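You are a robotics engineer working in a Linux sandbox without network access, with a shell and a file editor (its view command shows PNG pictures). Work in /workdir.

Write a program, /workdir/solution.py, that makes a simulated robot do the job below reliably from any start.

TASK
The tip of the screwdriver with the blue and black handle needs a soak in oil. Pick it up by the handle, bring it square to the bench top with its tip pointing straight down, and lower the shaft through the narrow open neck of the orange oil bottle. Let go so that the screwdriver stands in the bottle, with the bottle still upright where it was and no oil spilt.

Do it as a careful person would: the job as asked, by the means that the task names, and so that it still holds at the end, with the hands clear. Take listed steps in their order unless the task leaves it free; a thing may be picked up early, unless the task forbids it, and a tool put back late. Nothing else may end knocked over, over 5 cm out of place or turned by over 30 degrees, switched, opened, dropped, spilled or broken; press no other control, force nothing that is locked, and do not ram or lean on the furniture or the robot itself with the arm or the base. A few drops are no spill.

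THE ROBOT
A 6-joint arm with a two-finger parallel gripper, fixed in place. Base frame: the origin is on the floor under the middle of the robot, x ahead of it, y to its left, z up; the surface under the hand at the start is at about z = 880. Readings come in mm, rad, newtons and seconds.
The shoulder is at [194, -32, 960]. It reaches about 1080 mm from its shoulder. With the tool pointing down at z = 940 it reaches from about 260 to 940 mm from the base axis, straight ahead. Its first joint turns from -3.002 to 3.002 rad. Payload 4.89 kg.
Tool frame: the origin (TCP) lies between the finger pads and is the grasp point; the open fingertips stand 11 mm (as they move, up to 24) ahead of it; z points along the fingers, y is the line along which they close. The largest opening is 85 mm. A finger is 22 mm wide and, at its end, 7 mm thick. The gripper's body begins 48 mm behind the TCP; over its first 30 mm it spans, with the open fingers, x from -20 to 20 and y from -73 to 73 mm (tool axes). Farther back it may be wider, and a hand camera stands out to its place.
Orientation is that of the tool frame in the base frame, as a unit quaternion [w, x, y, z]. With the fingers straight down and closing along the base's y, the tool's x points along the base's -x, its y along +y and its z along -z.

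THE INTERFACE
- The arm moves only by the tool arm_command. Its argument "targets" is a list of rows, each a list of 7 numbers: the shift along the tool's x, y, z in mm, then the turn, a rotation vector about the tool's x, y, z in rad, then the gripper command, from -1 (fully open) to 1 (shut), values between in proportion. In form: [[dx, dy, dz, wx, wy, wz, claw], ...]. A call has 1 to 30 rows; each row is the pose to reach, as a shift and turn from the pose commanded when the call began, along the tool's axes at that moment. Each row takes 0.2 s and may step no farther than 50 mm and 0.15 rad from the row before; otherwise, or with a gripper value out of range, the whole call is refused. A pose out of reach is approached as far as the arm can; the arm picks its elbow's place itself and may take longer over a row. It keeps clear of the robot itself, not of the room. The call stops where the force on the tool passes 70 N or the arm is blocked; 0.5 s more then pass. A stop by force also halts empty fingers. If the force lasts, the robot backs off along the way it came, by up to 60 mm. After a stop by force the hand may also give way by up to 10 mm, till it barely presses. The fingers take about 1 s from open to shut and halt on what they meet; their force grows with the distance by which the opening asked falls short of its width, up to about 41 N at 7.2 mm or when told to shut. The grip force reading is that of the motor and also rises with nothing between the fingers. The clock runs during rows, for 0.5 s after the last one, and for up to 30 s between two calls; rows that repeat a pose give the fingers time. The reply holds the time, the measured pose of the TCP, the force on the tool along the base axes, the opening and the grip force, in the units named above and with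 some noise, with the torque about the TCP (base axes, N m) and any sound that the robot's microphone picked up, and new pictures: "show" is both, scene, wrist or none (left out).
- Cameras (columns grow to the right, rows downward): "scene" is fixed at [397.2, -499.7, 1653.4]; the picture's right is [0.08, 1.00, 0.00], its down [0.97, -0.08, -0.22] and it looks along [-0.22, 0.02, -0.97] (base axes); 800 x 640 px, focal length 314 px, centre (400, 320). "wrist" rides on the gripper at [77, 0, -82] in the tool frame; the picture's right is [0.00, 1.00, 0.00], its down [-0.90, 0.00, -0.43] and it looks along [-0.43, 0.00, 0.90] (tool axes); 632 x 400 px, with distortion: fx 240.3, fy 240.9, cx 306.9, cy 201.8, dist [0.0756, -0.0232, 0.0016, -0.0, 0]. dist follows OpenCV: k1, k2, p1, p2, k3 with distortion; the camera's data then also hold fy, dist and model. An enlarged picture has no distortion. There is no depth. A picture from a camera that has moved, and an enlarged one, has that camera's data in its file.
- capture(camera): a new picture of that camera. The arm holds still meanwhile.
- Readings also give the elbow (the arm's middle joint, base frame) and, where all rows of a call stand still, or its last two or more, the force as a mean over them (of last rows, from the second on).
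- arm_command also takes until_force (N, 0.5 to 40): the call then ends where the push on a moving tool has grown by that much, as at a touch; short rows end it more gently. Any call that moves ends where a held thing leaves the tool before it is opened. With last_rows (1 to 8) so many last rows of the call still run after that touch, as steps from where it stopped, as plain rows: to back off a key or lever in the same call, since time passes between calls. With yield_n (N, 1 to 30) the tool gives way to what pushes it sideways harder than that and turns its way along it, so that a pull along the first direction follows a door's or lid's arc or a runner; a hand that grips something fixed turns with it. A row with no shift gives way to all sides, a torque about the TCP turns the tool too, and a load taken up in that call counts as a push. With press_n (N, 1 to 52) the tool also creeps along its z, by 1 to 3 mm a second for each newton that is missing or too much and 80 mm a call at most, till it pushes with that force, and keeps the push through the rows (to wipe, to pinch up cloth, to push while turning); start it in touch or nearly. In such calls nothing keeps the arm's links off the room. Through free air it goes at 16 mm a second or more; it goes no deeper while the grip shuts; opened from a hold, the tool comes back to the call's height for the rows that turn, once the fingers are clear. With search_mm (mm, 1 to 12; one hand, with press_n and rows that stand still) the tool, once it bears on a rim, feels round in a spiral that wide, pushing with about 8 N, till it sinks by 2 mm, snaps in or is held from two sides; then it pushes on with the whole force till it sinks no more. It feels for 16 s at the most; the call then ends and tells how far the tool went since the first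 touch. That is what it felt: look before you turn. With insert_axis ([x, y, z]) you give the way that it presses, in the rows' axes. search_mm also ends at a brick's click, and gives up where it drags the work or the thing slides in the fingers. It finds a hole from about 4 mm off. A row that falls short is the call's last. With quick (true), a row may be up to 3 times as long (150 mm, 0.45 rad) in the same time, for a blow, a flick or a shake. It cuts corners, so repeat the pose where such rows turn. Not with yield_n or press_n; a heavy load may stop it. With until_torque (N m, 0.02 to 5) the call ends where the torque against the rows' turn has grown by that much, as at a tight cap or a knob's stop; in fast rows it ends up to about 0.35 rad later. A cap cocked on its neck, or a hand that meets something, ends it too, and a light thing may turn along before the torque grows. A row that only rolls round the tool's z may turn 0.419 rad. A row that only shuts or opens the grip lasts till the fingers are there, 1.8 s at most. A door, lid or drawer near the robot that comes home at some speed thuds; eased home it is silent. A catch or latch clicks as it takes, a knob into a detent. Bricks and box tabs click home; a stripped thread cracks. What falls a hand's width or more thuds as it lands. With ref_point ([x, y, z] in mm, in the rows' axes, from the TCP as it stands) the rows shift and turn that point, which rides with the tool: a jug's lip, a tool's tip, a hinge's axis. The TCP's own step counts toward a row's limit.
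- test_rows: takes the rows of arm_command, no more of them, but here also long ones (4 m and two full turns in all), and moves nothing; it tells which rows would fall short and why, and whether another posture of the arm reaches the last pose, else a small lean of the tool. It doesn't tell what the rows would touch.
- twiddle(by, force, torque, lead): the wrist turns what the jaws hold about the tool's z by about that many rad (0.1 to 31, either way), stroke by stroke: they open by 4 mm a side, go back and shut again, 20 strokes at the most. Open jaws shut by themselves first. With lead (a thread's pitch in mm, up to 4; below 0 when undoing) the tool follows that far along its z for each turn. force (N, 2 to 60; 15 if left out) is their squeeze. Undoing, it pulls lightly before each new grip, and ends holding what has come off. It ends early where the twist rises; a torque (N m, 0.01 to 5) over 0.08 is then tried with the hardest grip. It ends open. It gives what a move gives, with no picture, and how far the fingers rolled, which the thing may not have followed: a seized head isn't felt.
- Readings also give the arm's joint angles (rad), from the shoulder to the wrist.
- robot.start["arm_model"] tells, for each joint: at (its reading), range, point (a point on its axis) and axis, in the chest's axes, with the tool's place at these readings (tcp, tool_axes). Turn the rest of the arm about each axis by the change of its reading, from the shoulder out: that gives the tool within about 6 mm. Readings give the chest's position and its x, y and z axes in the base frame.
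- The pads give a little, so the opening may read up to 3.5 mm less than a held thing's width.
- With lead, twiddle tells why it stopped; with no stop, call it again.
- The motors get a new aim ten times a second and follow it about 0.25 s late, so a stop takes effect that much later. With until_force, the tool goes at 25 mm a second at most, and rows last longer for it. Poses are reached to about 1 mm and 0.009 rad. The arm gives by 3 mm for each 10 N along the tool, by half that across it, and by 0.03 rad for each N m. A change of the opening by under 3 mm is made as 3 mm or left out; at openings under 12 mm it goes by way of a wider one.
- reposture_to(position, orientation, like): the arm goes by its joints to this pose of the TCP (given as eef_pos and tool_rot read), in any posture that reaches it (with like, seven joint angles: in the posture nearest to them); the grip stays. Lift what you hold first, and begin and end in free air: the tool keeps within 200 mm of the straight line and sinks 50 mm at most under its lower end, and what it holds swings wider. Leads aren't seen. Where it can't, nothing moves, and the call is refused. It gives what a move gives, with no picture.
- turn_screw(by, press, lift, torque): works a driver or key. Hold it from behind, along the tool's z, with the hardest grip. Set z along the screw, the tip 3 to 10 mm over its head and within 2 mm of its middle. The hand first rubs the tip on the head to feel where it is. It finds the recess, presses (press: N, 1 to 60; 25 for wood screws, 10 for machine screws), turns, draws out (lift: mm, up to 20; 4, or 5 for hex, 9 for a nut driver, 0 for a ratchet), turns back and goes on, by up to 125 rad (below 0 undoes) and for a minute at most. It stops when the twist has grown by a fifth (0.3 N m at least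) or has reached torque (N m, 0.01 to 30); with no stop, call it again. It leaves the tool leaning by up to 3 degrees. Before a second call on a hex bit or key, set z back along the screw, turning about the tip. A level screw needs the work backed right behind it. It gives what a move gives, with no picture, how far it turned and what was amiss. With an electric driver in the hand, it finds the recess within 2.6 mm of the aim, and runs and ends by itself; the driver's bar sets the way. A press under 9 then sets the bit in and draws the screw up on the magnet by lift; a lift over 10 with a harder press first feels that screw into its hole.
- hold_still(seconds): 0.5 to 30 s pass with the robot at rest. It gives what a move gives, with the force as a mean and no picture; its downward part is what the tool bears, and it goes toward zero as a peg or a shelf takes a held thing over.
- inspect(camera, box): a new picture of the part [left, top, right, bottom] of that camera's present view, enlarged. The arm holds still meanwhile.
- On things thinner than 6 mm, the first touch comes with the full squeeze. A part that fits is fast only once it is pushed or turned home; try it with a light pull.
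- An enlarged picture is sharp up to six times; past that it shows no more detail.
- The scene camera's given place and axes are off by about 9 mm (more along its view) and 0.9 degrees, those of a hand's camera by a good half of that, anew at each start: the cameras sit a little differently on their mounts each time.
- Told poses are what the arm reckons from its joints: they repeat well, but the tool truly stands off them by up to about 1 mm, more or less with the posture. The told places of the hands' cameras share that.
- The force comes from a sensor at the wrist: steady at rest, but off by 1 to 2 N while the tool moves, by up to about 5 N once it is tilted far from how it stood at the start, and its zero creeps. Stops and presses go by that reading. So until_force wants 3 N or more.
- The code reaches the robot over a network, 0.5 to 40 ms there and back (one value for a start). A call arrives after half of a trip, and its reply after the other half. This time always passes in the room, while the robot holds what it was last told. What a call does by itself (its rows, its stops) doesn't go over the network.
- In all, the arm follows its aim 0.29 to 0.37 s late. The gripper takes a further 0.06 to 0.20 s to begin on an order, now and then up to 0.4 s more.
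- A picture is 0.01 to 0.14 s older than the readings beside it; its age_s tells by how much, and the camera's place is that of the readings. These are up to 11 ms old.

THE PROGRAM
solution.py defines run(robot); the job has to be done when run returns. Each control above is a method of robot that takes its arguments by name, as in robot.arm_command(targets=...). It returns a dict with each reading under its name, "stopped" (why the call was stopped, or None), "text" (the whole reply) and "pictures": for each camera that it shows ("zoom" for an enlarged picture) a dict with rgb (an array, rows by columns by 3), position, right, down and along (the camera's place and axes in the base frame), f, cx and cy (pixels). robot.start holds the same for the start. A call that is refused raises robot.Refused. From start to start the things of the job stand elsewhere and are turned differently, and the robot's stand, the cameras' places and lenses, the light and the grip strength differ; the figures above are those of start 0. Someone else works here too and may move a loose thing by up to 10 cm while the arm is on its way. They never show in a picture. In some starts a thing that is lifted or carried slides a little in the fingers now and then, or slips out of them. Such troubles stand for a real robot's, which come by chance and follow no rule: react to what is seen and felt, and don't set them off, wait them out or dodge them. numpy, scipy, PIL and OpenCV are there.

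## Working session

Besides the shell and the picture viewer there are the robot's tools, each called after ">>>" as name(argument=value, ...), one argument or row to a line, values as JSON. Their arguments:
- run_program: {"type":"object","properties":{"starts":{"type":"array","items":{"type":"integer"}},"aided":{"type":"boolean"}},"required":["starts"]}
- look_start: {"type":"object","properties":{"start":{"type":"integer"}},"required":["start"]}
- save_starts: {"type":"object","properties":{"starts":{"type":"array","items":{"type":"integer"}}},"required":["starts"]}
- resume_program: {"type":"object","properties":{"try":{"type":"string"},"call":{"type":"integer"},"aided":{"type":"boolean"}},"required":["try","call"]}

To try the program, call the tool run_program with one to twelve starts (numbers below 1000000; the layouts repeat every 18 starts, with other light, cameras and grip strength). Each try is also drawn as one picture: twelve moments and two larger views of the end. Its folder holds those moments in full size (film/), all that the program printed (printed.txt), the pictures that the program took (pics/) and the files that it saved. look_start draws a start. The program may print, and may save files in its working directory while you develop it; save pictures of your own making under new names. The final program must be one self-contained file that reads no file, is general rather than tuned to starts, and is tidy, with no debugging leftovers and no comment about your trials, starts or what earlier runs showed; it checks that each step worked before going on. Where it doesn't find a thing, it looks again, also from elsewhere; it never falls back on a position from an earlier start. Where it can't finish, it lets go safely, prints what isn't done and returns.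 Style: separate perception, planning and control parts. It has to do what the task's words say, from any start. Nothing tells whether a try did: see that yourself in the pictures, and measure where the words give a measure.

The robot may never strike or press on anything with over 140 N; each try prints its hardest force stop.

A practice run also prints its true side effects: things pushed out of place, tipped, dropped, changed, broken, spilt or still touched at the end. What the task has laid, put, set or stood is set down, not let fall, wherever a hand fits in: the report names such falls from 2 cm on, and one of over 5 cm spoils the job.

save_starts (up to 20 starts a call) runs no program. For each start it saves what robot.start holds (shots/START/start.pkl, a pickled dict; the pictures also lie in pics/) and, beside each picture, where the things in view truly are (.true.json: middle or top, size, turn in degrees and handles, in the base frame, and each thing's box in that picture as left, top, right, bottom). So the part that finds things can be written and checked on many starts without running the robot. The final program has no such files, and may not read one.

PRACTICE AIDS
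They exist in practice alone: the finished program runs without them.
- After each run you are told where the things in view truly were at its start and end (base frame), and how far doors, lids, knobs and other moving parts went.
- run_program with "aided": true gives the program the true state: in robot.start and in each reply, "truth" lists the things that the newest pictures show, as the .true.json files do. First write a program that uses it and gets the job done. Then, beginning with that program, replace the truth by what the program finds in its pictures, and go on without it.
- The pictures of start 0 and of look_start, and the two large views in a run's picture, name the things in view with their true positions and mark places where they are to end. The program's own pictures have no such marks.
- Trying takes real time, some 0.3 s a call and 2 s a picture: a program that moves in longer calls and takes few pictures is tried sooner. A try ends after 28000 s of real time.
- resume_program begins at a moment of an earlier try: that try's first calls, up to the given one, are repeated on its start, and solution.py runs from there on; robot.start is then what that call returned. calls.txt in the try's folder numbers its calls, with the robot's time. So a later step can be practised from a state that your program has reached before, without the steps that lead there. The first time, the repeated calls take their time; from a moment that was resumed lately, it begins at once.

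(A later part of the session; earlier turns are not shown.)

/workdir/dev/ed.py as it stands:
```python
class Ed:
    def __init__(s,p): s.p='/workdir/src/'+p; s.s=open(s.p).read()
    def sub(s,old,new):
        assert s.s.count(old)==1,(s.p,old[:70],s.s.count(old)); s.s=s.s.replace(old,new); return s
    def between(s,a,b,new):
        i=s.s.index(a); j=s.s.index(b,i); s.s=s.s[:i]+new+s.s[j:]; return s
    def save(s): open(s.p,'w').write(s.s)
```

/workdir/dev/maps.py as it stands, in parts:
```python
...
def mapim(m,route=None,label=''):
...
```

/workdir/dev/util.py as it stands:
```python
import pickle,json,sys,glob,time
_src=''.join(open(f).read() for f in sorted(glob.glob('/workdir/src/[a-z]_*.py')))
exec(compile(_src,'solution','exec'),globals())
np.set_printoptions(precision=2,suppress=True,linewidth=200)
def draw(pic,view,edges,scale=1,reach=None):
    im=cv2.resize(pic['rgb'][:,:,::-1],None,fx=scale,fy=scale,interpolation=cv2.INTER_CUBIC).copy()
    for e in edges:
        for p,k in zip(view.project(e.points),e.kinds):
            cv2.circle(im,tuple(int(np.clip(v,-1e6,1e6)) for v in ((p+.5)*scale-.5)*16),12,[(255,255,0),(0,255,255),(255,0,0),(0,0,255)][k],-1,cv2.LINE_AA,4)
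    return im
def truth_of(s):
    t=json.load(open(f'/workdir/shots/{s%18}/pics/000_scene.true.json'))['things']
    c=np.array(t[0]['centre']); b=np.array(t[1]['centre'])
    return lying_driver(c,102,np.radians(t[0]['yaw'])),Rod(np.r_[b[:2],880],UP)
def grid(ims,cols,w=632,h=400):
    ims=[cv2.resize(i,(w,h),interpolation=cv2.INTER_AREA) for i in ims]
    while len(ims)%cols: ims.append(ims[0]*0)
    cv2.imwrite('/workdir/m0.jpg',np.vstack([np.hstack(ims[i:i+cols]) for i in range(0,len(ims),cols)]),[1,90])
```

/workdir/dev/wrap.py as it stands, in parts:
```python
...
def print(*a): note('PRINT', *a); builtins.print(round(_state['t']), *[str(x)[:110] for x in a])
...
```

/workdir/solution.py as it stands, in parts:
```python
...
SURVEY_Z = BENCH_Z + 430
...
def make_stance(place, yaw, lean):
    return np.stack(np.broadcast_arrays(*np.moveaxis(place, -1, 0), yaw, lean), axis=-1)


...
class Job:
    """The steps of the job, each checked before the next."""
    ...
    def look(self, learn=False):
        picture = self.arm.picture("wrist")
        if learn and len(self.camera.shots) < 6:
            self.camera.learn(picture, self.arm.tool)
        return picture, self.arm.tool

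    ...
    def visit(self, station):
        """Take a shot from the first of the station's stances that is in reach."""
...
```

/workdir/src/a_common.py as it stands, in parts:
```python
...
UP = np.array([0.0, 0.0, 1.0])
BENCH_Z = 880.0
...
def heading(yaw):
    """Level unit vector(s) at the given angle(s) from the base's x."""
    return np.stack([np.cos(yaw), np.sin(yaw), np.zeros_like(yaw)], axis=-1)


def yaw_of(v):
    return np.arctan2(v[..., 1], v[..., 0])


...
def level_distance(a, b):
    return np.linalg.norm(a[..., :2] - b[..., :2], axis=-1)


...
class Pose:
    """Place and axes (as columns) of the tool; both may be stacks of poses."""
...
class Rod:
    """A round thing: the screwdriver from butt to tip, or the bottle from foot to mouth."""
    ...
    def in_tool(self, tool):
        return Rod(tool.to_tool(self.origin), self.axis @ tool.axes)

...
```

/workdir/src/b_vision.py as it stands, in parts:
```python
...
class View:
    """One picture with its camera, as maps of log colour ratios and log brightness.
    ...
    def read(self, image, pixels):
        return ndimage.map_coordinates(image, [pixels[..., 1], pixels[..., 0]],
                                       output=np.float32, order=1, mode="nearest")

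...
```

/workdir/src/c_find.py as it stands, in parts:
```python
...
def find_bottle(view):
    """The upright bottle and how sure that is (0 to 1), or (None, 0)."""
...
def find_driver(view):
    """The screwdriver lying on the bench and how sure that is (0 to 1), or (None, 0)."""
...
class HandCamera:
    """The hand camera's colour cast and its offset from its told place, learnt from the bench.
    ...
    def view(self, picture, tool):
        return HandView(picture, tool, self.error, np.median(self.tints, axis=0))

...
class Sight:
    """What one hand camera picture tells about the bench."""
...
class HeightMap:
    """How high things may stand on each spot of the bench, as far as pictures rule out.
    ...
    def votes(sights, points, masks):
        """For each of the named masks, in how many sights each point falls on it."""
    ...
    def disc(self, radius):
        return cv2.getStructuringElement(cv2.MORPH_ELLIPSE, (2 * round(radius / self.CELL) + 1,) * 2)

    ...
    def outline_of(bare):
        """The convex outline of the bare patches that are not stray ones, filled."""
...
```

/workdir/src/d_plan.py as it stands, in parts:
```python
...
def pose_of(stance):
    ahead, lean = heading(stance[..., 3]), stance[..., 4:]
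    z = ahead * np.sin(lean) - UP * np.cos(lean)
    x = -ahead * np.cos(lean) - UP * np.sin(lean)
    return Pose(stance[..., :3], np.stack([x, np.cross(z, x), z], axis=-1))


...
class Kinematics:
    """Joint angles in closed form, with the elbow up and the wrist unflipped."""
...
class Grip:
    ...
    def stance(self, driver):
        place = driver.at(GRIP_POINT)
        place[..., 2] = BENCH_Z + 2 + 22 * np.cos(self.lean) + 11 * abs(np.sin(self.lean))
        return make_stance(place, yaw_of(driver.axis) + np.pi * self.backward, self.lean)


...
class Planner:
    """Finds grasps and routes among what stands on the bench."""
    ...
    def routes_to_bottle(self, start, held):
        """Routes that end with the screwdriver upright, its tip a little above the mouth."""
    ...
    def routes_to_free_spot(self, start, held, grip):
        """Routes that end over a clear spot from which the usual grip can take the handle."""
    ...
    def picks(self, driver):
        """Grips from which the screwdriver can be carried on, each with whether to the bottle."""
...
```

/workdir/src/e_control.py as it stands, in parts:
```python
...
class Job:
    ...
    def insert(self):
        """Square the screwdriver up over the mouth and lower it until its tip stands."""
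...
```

View /workdir/m0.jpg

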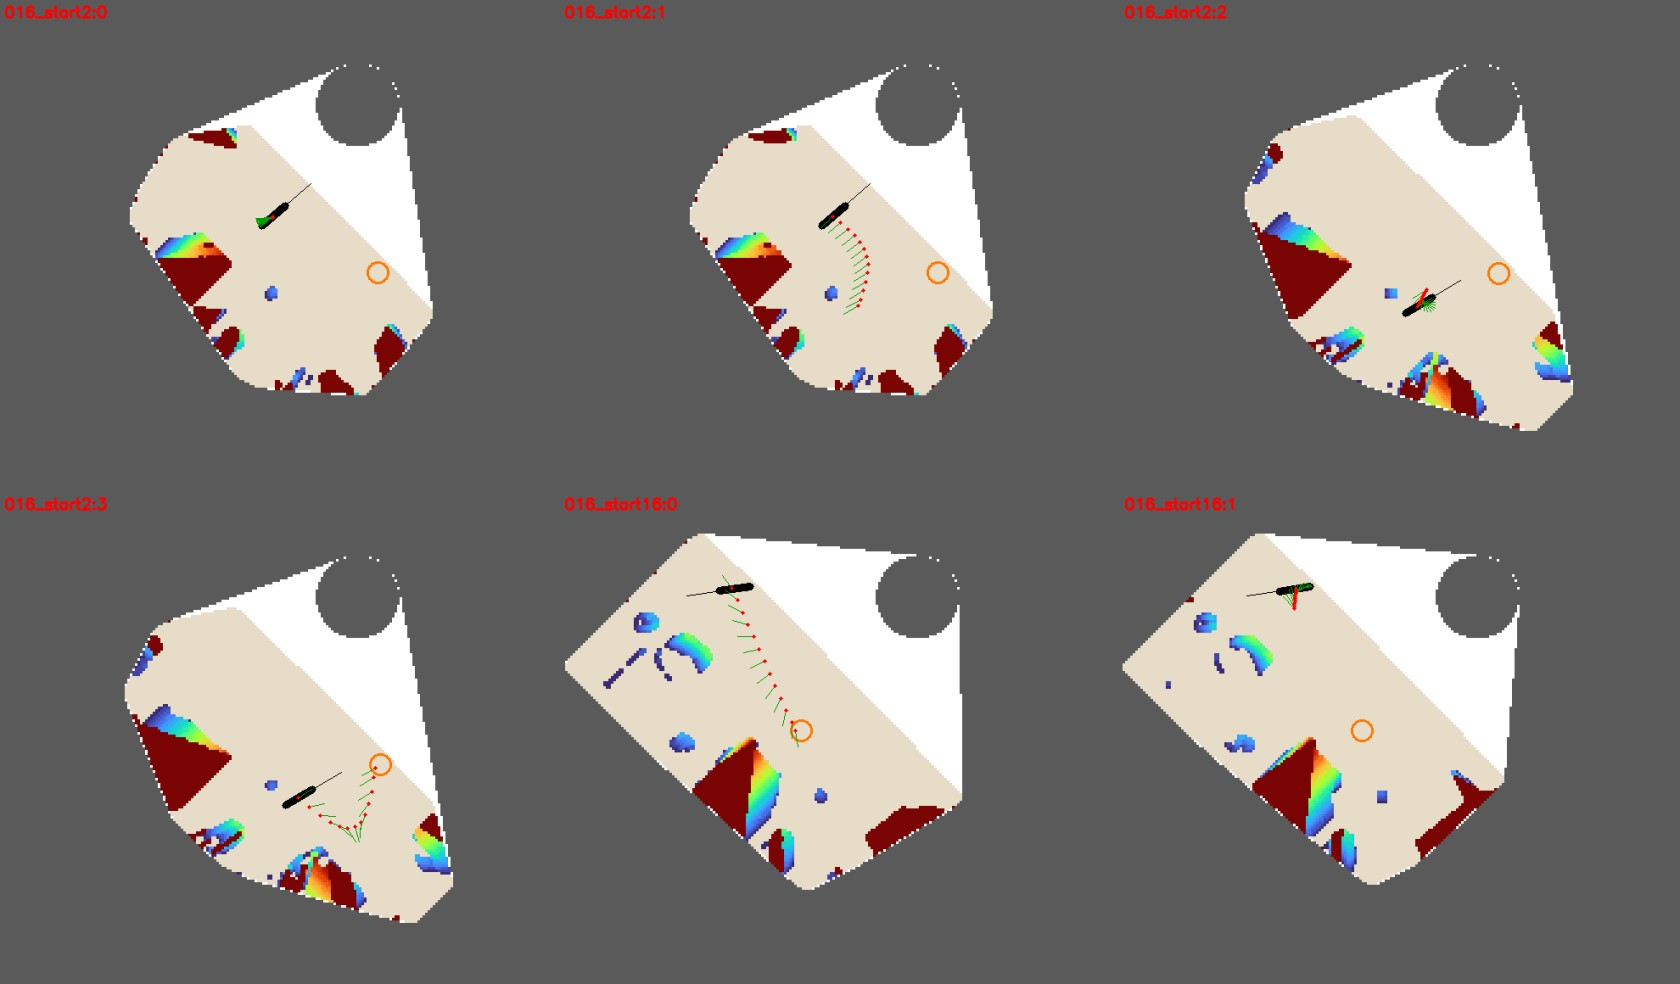

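View /workdir/runs/016_start2/film.png

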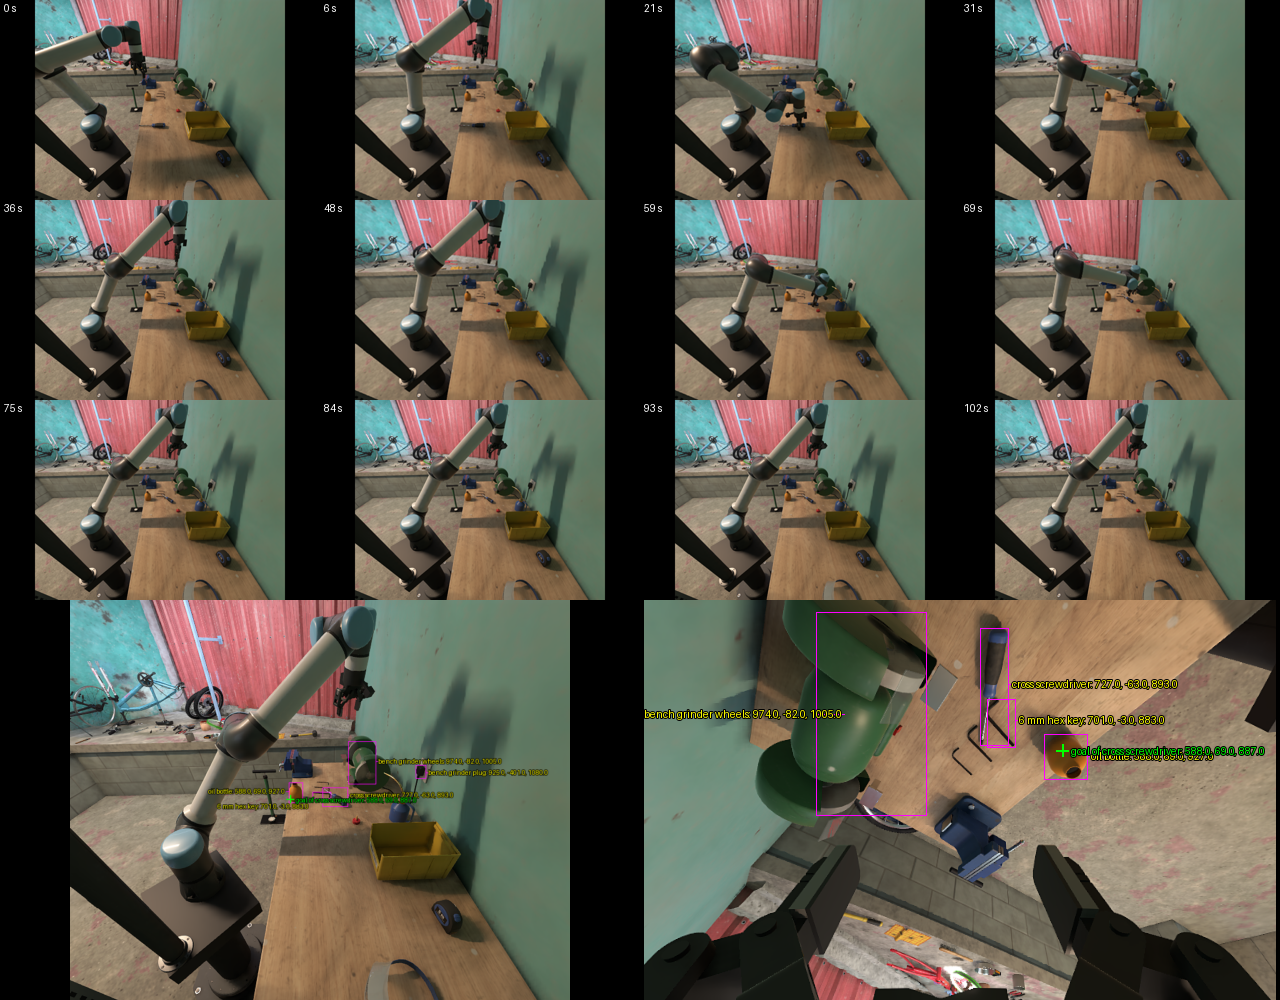

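```bash
cd /workdir; python - <<'E'
import sys; sys.path.insert(0,'/workdir/dev')
from ed import Ed
c=Ed('c_find.py')
c.between('class HeightMap:','    @staticmethod\n    def votes','''class HeightMap:
    """How high things may stand over each spot of the bench, as far as pictures rule out.

    Rays that end on bare bench have crossed free air. What lies beyond the bench counts as
    a wall, but for the gap between the bench and the robot.
    """
    CELL, HALF, TALLEST, WALL = 8.0, 1280.0, 300.0, 2000.0
    OVERHANG, HIGHEST_OVERHANG = 130.0, 220.0

    def __init__(self, sights, column):
        """`column` is where the arm is mounted."""
        ticks = np.arange(-self.HALF, self.HALF, self.CELL)
        self.spots = np.stack([*np.meshgrid(ticks, ticks, indexing="ij"),
                               np.full((len(ticks),) * 2, BENCH_Z)], axis=-1)
        seen, free, lit = self.votes(sights, self.spots, ("unhidden", "free", "lit_wood"))
        bare = ((lit > 0) & (2 * free > seen)).astype(np.uint8)
        bench = self.outline_of(cv2.morphologyEx(bare, cv2.MORPH_OPEN, self.disc(24)))
        self.inset = cv2.distanceTransform(bench, cv2.DIST_L2, 5) * self.CELL
        mount = level_distance(self.spots, column) < 130
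        known = self.with_gap(bench, mount, column) & ~mount

        levels = np.arange(0, self.TALLEST + 1, 10, dtype=np.float32)
        blocked = self.votes(sights, self.spots[known][:, None] + np.outer(levels, UP), ["free"])[0] == 0
        blocked[:, -1] = False
        standing, hanging = np.zeros((2, *bench.shape), np.float32)
        standing[known] = levels[np.argmin(blocked, axis=1)] * bench[known]
        standing = ndimage.grey_opening(standing, 2)
        # Air that no ray has crossed may hold an overhanging part of a tall thing close by.
        limit = cv2.dilate(np.minimum(ndimage.grey_opening(standing, 4), self.HIGHEST_OVERHANG),
                           self.disc(self.OVERHANG))
        hanging[known] = ((levels + 10) * (blocked & (levels < limit[known][:, None]))).max(axis=1)
        self.height = np.where(known, np.maximum(standing, ndimage.grey_opening(hanging, 2)), self.WALL)
        self.widened = {}

''')
c.between('    def gap_before','    def cells','''    def with_gap(self, bench, mount, column):
        """The bench, a strip along its front, and the way from there to the arm's mount."""
        region = np.zeros_like(bench)
        if bench.any():
            spots = self.spots[bench > 0]
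            front = np.argmin(level_distance(spots, column))
            strip = spots + 120 * heading(yaw_of(column - spots[front]))
            cells = np.stack(self.cells(np.vstack([spots, strip, self.spots[mount]]))[::-1], axis=1)
            cv2.fillConvexPoly(region, cv2.convexHull(cells.astype(np.int32)), 1)
        return region > 0

''')
c.save()
E
cat > dev/remap.py <<'E'
exec(open('dev/util.py').read()); exec(open('dev/maps.py').read().split('\n',1)[1].split("if __name__")[0])
import re
def toolof(r):
    w,x,y,z = r['tool_rot']; return Pose(np.array(r['eef_pos'],float), Rotation.from_quat([x,y,z,w]).as_matrix())
def shots_of(run,k=0):
    """wrist shots that went into map k (back to the survey's start)"""
    st,L=pickle.load(open(f'runs/{run}/trace.pkl','rb')); last=st; shots=[]; n=0; prev=None
    for name,kw,r in L:
        if name=='map':
            if n==k: break
            n+=1; continue
        if name=='route': continue
        if 'eef_pos' in r: last=r
        if name=='capture':
            if kw['camera']=='scene': shots=shots[-1:]
            elif last['eef_pos'][2]>1000 and last['opening']>45: shots.append((r['pictures']['wrist'],toolof(last)))
    return st,shots,r
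def rebuild(run,k=0):
    st,shots,m=shots_of(run,k); cam=HandCamera()
    ms=re.findall(r'mount \[([^\]]*)\] \[([^\]]*)\]',open(f'runs/{run}/notes.txt').read())
    cam.error=np.r_[np.array(ms[k][0].split(),float),np.radians(np.array(ms[k][1].split(),float))]
    cam.tints=[View(p).tint for p,_ in shots]
    views=[cam.view(*s) for s in shots]; K=Kinematics(st)
    sights=[Sight(v,find_driver(v)[0],find_bottle(v)[0]) for v in views]
    H=HeightMap(sights,K.column); d=m['driver'] and Rod(**m['driver']); b=m['bottle'] and Rod(**m['bottle'])
    return H,Planner(K,H,b,views[0].eye),d,b,sights,m
if __name__=='__main__':
    ims=[]
    for a in sys.argv[1:]:
        run,_,k=a.partition(':'); t0=time.time(); H,P,d,b,S,m=rebuild(run,int(k or 0))
        g=next(P.picks(d),None); route=None
        if g:
            s=g[0].stance(d); held=d.in_tool(pose_of(s)); route=(P.routes_to_bottle(s,held) if g[1] else P.routes_to_free_spot(s,held,g[0]))[0]
        lab=a+(' %d %d %d %s %s z%d'%(round(np.degrees(g[0].lean)),g[0].opening,g[0].margin,'B'*g[0].backward,'direct' if g[1] else 'relay',route[:,2].max()) if g else ' NONE')
        print(lab,len(S)); ims.append(mapim(dict(m,height=H.height,inset=H.inset),route,lab))
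    grid(ims,3,560,492)
E
python dev/remap.py 016_start2:0 016_start2:2 016_start2:3 016_start16:0 013_start8:0 013_start5:0 013_start13:0 016_start14 013_start17
```

```text
016_start2:0 NONE 4
016_start2:2 12 62 10 B relay z930 4
016_start2:3 12 62 10 B relay z930 5
016_start16:0 15 62 10  direct z1156 4
013_start8:0 NONE 4
013_start5:0 15 62 10  direct z1155 4
013_start13:0 15 62 10  direct z1156 4
016_start14 0 62 10  relay z929 4
013_start17 15 62 10  direct z1156 4
```

View /workdir/m0.jpg

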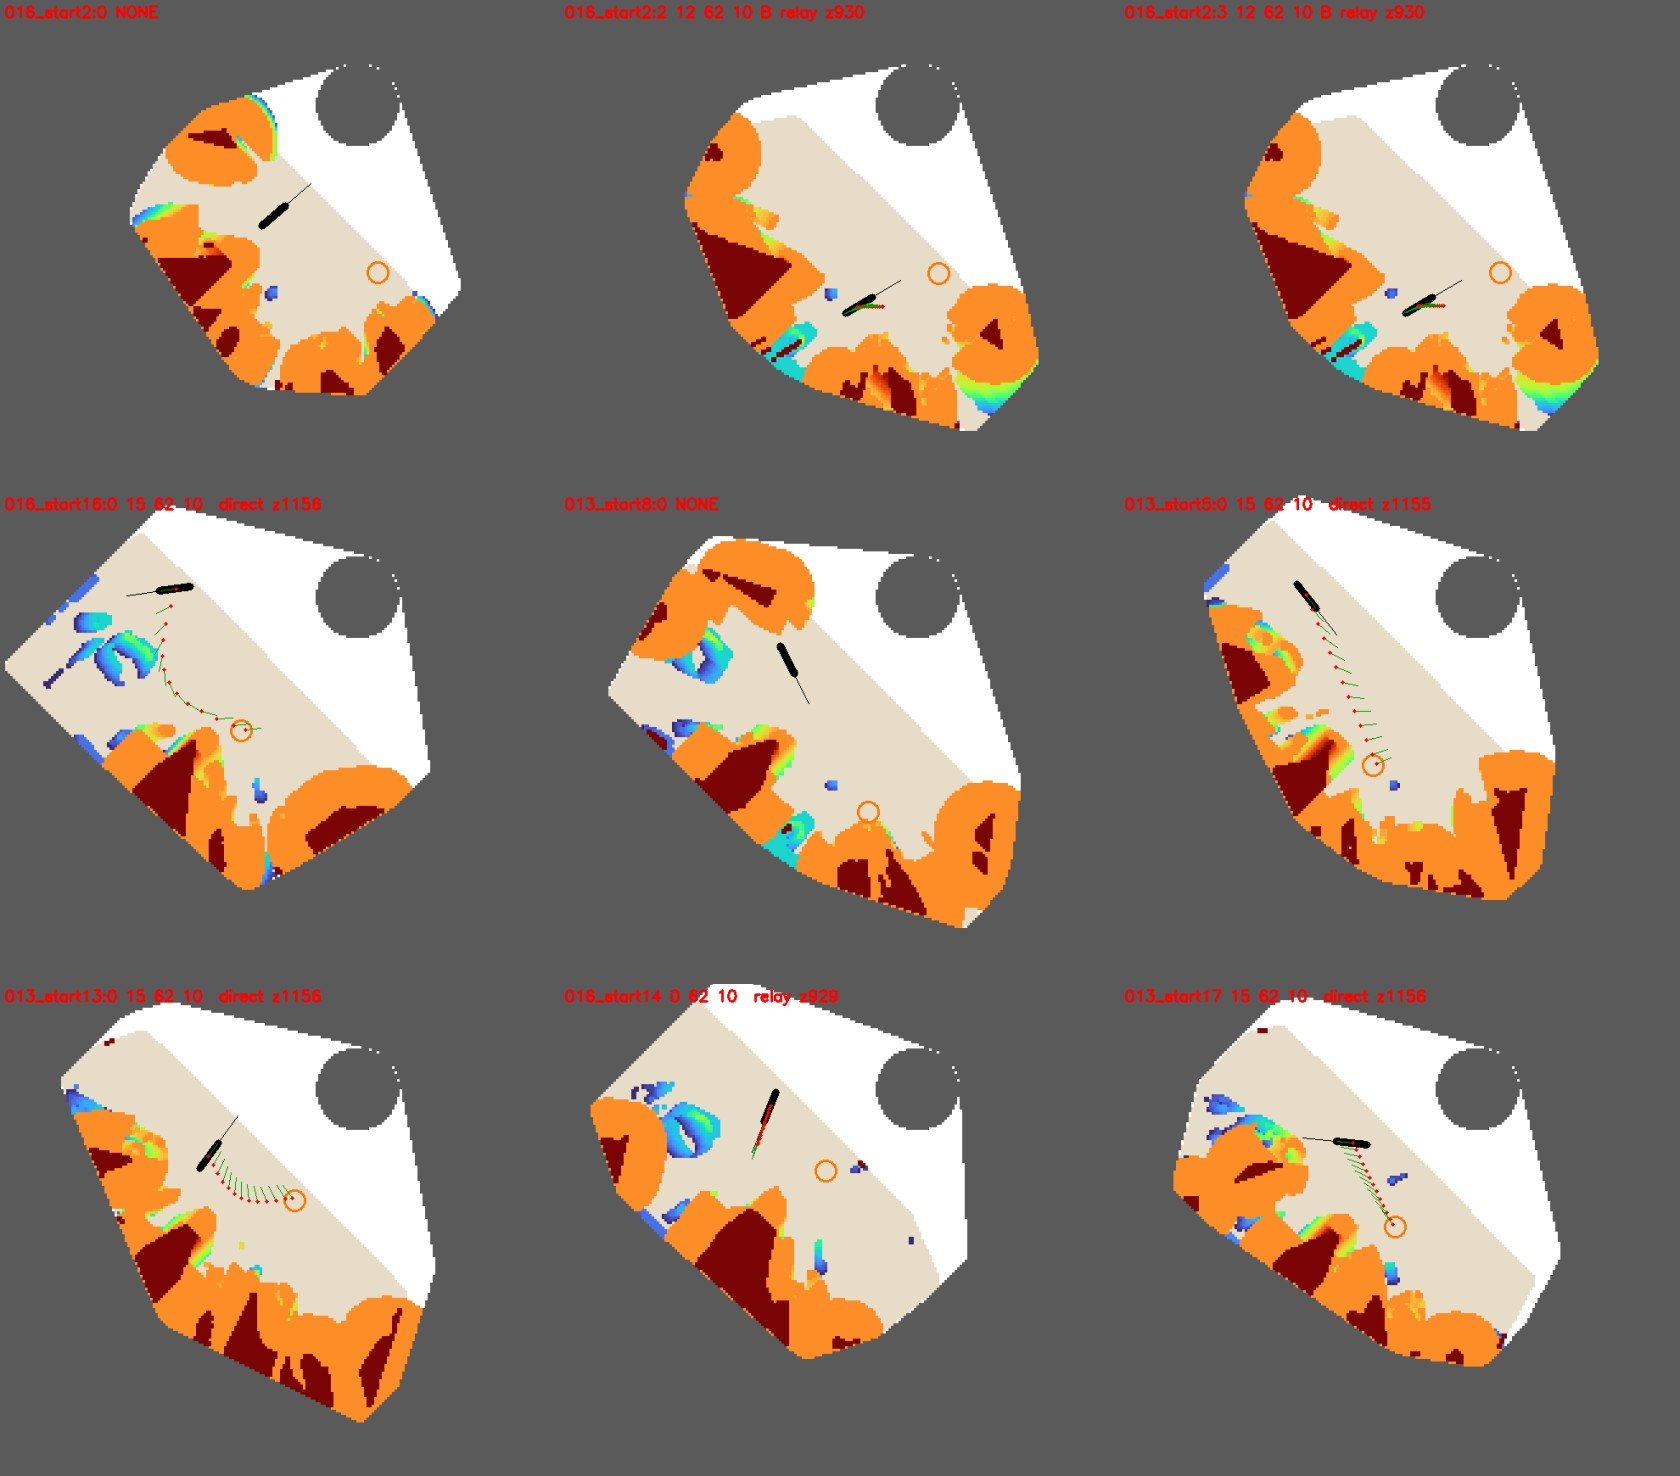

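```bash
cd /workdir; python - <<'E'
import sys; sys.path.insert(0,'/workdir/dev')
from ed import Ed
c=Ed('c_find.py')
c.sub('''        limit = cv2.dilate(np.minimum(ndimage.grey_opening(standing, 4), self.HIGHEST_OVERHANG),
                           self.disc(self.OVERHANG))''','''        things = ndimage.grey_opening(np.minimum(standing, self.HIGHEST_OVERHANG) * (seen > 0), 4)
        limit = cv2.dilate(things, self.disc(self.OVERHANG))''')
c.save()
E
python dev/remap.py 016_start2:0 013_start8:0 010_start0 012_start1 010_start3 011_start4 011_start6 011_start7 012_start9 012_start10 013_start11 013_start12
```

```text
016_start2:0 0 62 10 B relay z929 4
013_start8:0 15 62 10  direct z1175 4
010_start0 0 62 10  relay z929 4
012_start1 12 62 10 B relay z930 4
010_start3 15 62 10  direct z1155 4
011_start4 NONE 4Traceback (most recent call last):
  File "/workdir/dev/remap.py", line 31, in <module>
    g=next(P.picks(d),None); route=None
  File "solution", line 973, in picks
  File "solution", line 841, in stance
AttributeError: 'NoneType' object has no attribute 'at'
```

View /workdir/m0.jpg

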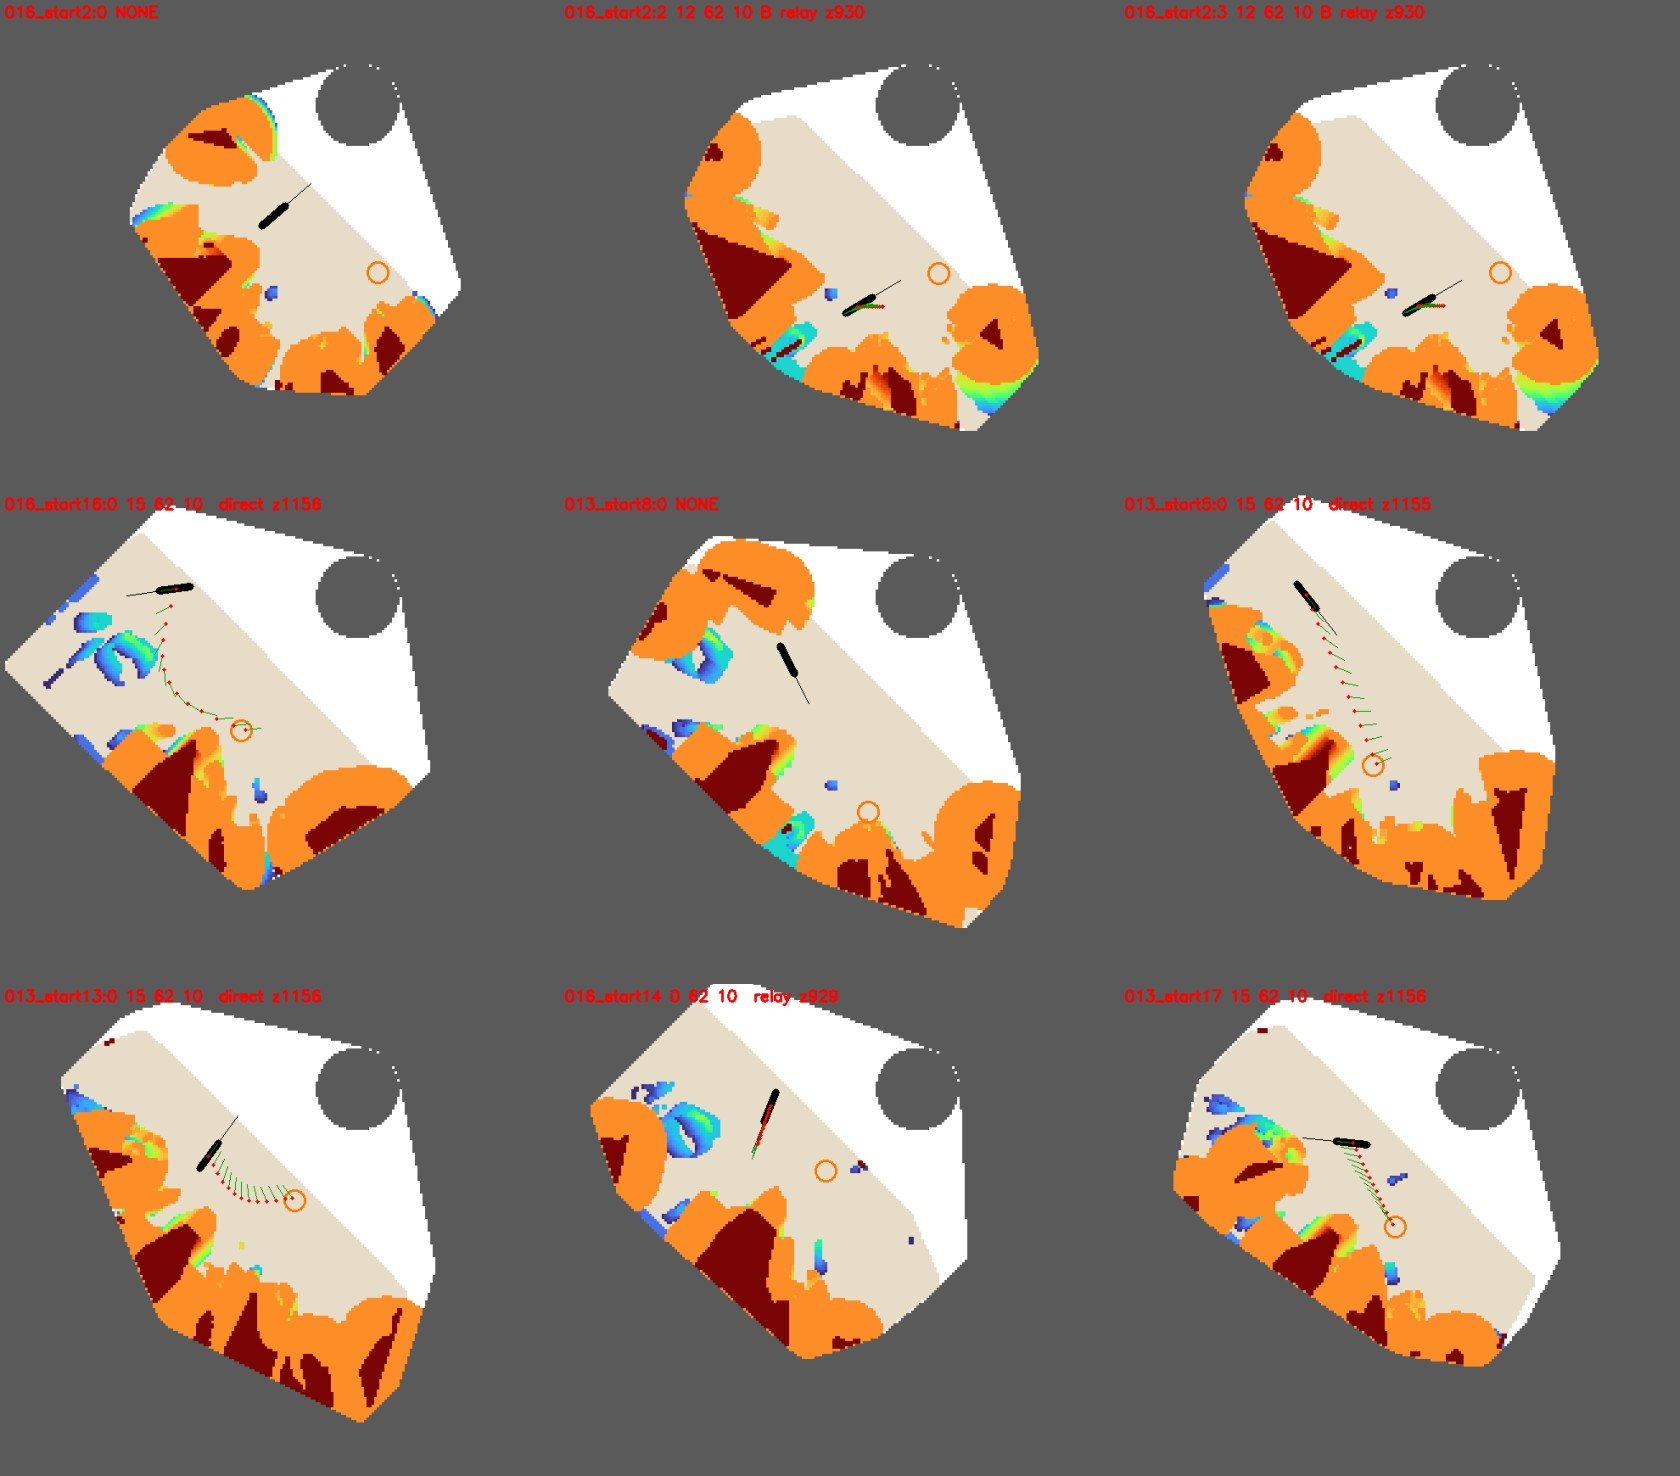

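```bash
cd /workdir; sed -i 's/g=next(P.picks(d),None); route=None/g=next(P.picks(d),None) if d and b else None; route=None/' dev/remap.py; grep -h take_in runs/011_start6/notes.txt | cut -c1-220; python dev/remap.py 016_start2:0 013_start8:0 010_start0 012_start1 010_start3 011_start4 011_start6:1 011_start7 012_start9 012_start10 013_start11 013_start12
```

```text
 take_in mount [-4.5  6.  -0. ] [-0.1  0.4  0. ] driver None ([[445.0, -204.0, 895.0]], -146.0, 0) bottle [ 718.8 -116.6  879.1] [718.0, -118.0, 927.0]
 take_in mount [-4.7  5.4  0.2] [-0.2  0.5  0.2] driver (array([ 446.2, -203.6,  894.7]), -147) ([[445.0, -204.0, 895.0]], -146.0, 0) bottle [ 719.  -118.1  879. ] [718.0, -118.0, 927.0]
 take_in mount [-4.1  5.3  0.2] [-0.2  0.4  0.2] driver (array([ 445.5, -203.9,  894.7]), -147) ([[445.0, -204.0, 895.0]], -146.0, 0) bottle None [718.0, -118.0, 927.0]
016_start2:0 0 62 10 B relay z929 4
013_start8:0 15 62 10  direct z1175 4
010_start0 0 62 10  relay z929 4
012_start1 12 62 10 B relay z930 4
010_start3 15 62 10  direct z1155 4
011_start4 NONE 4
011_start6:1 20 62 10  direct z1175 5
011_start7 15 62 10  direct z1211 4
012_start9 0 62 10 B relay z929 4
012_start10 30 62 10  direct z1155 4
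013_start11 0 62 10  relay z929 4
013_start12 0 62 10 B relay z929 4
```

View /workdir/m0.jpg

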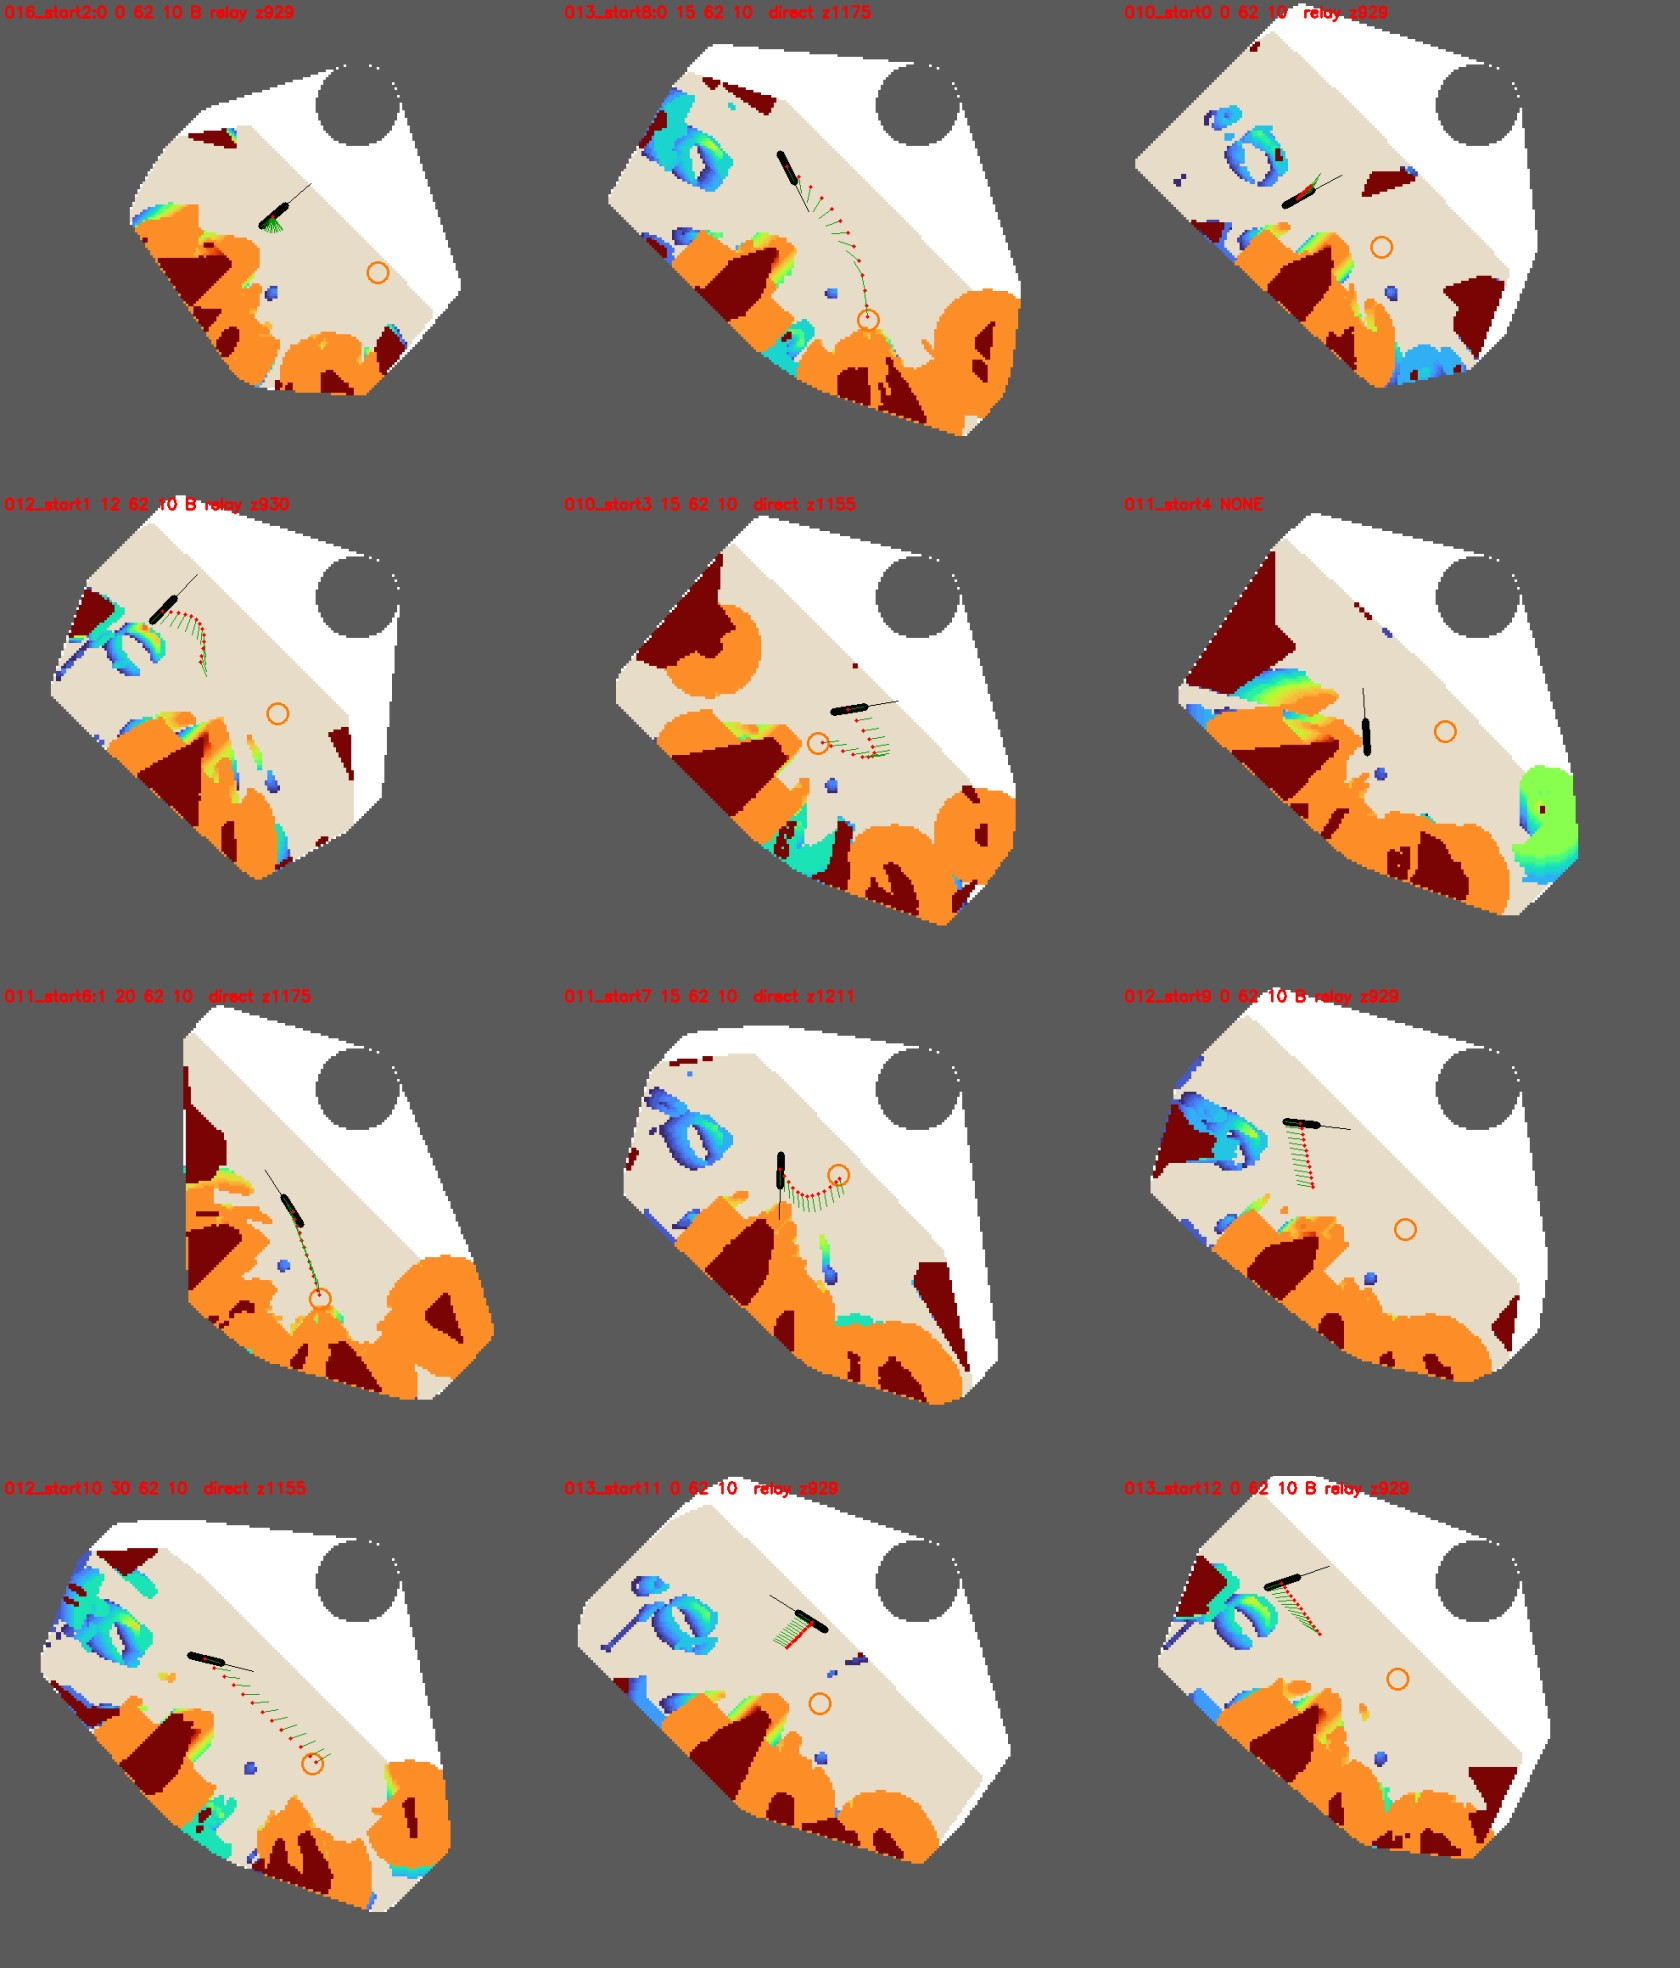

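```bash
cd /workdir; cat src/[a-z]_*.py > solution.py; cat >> solution.py <<'E'

import pickle
def run(robot):
    job=Job(robot); arm=job.arm; K=job.kinematics; out={}
    out['start']=job.look(learn=True)
    T={t['name']:t for t in robot.start['truth']}
    for t in robot.capture(camera='scene')['truth']: T[t['name']]=t
    first=np.array(T['cross screwdriver']['handles'][0]); last=np.array(T['oil bottle']['centre'])
    middle=(first+last)/2; outward=heading(yaw_of(middle-K.column)); across=np.cross(UP,outward)
    side=1 if (last-first)@across>=0 else -1
    spread=side*across*max(0,130-abs((last-first)@across)/2)
    tws=[-2.2,-1.5,-0.8,0,0.8,1.5,2.2]
    for ring,d in enumerate((-40,160)):
        for i,p in enumerate((first-spread,middle,last+spread)):
            az=yaw_of(p-K.column); r=np.clip(level_distance(p,K.column)+d,420,680)
            for tw in tws:
                st=np.array([make_stance(K.column*[1,1,0]+(r*(1-e)+530*e)*heading(az)+UP*SURVEY_Z,az+side*tw,-0.2*(1-e)) for e in (0,.3,.6,1)])
                out[ring,i,tw]=job.visit(st)
            tws=tws[::-1]
    pickle.dump((robot.start,out,job.camera.error,first,last),open('dense.pkl','wb'))
E
```

```text
(no output)
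```

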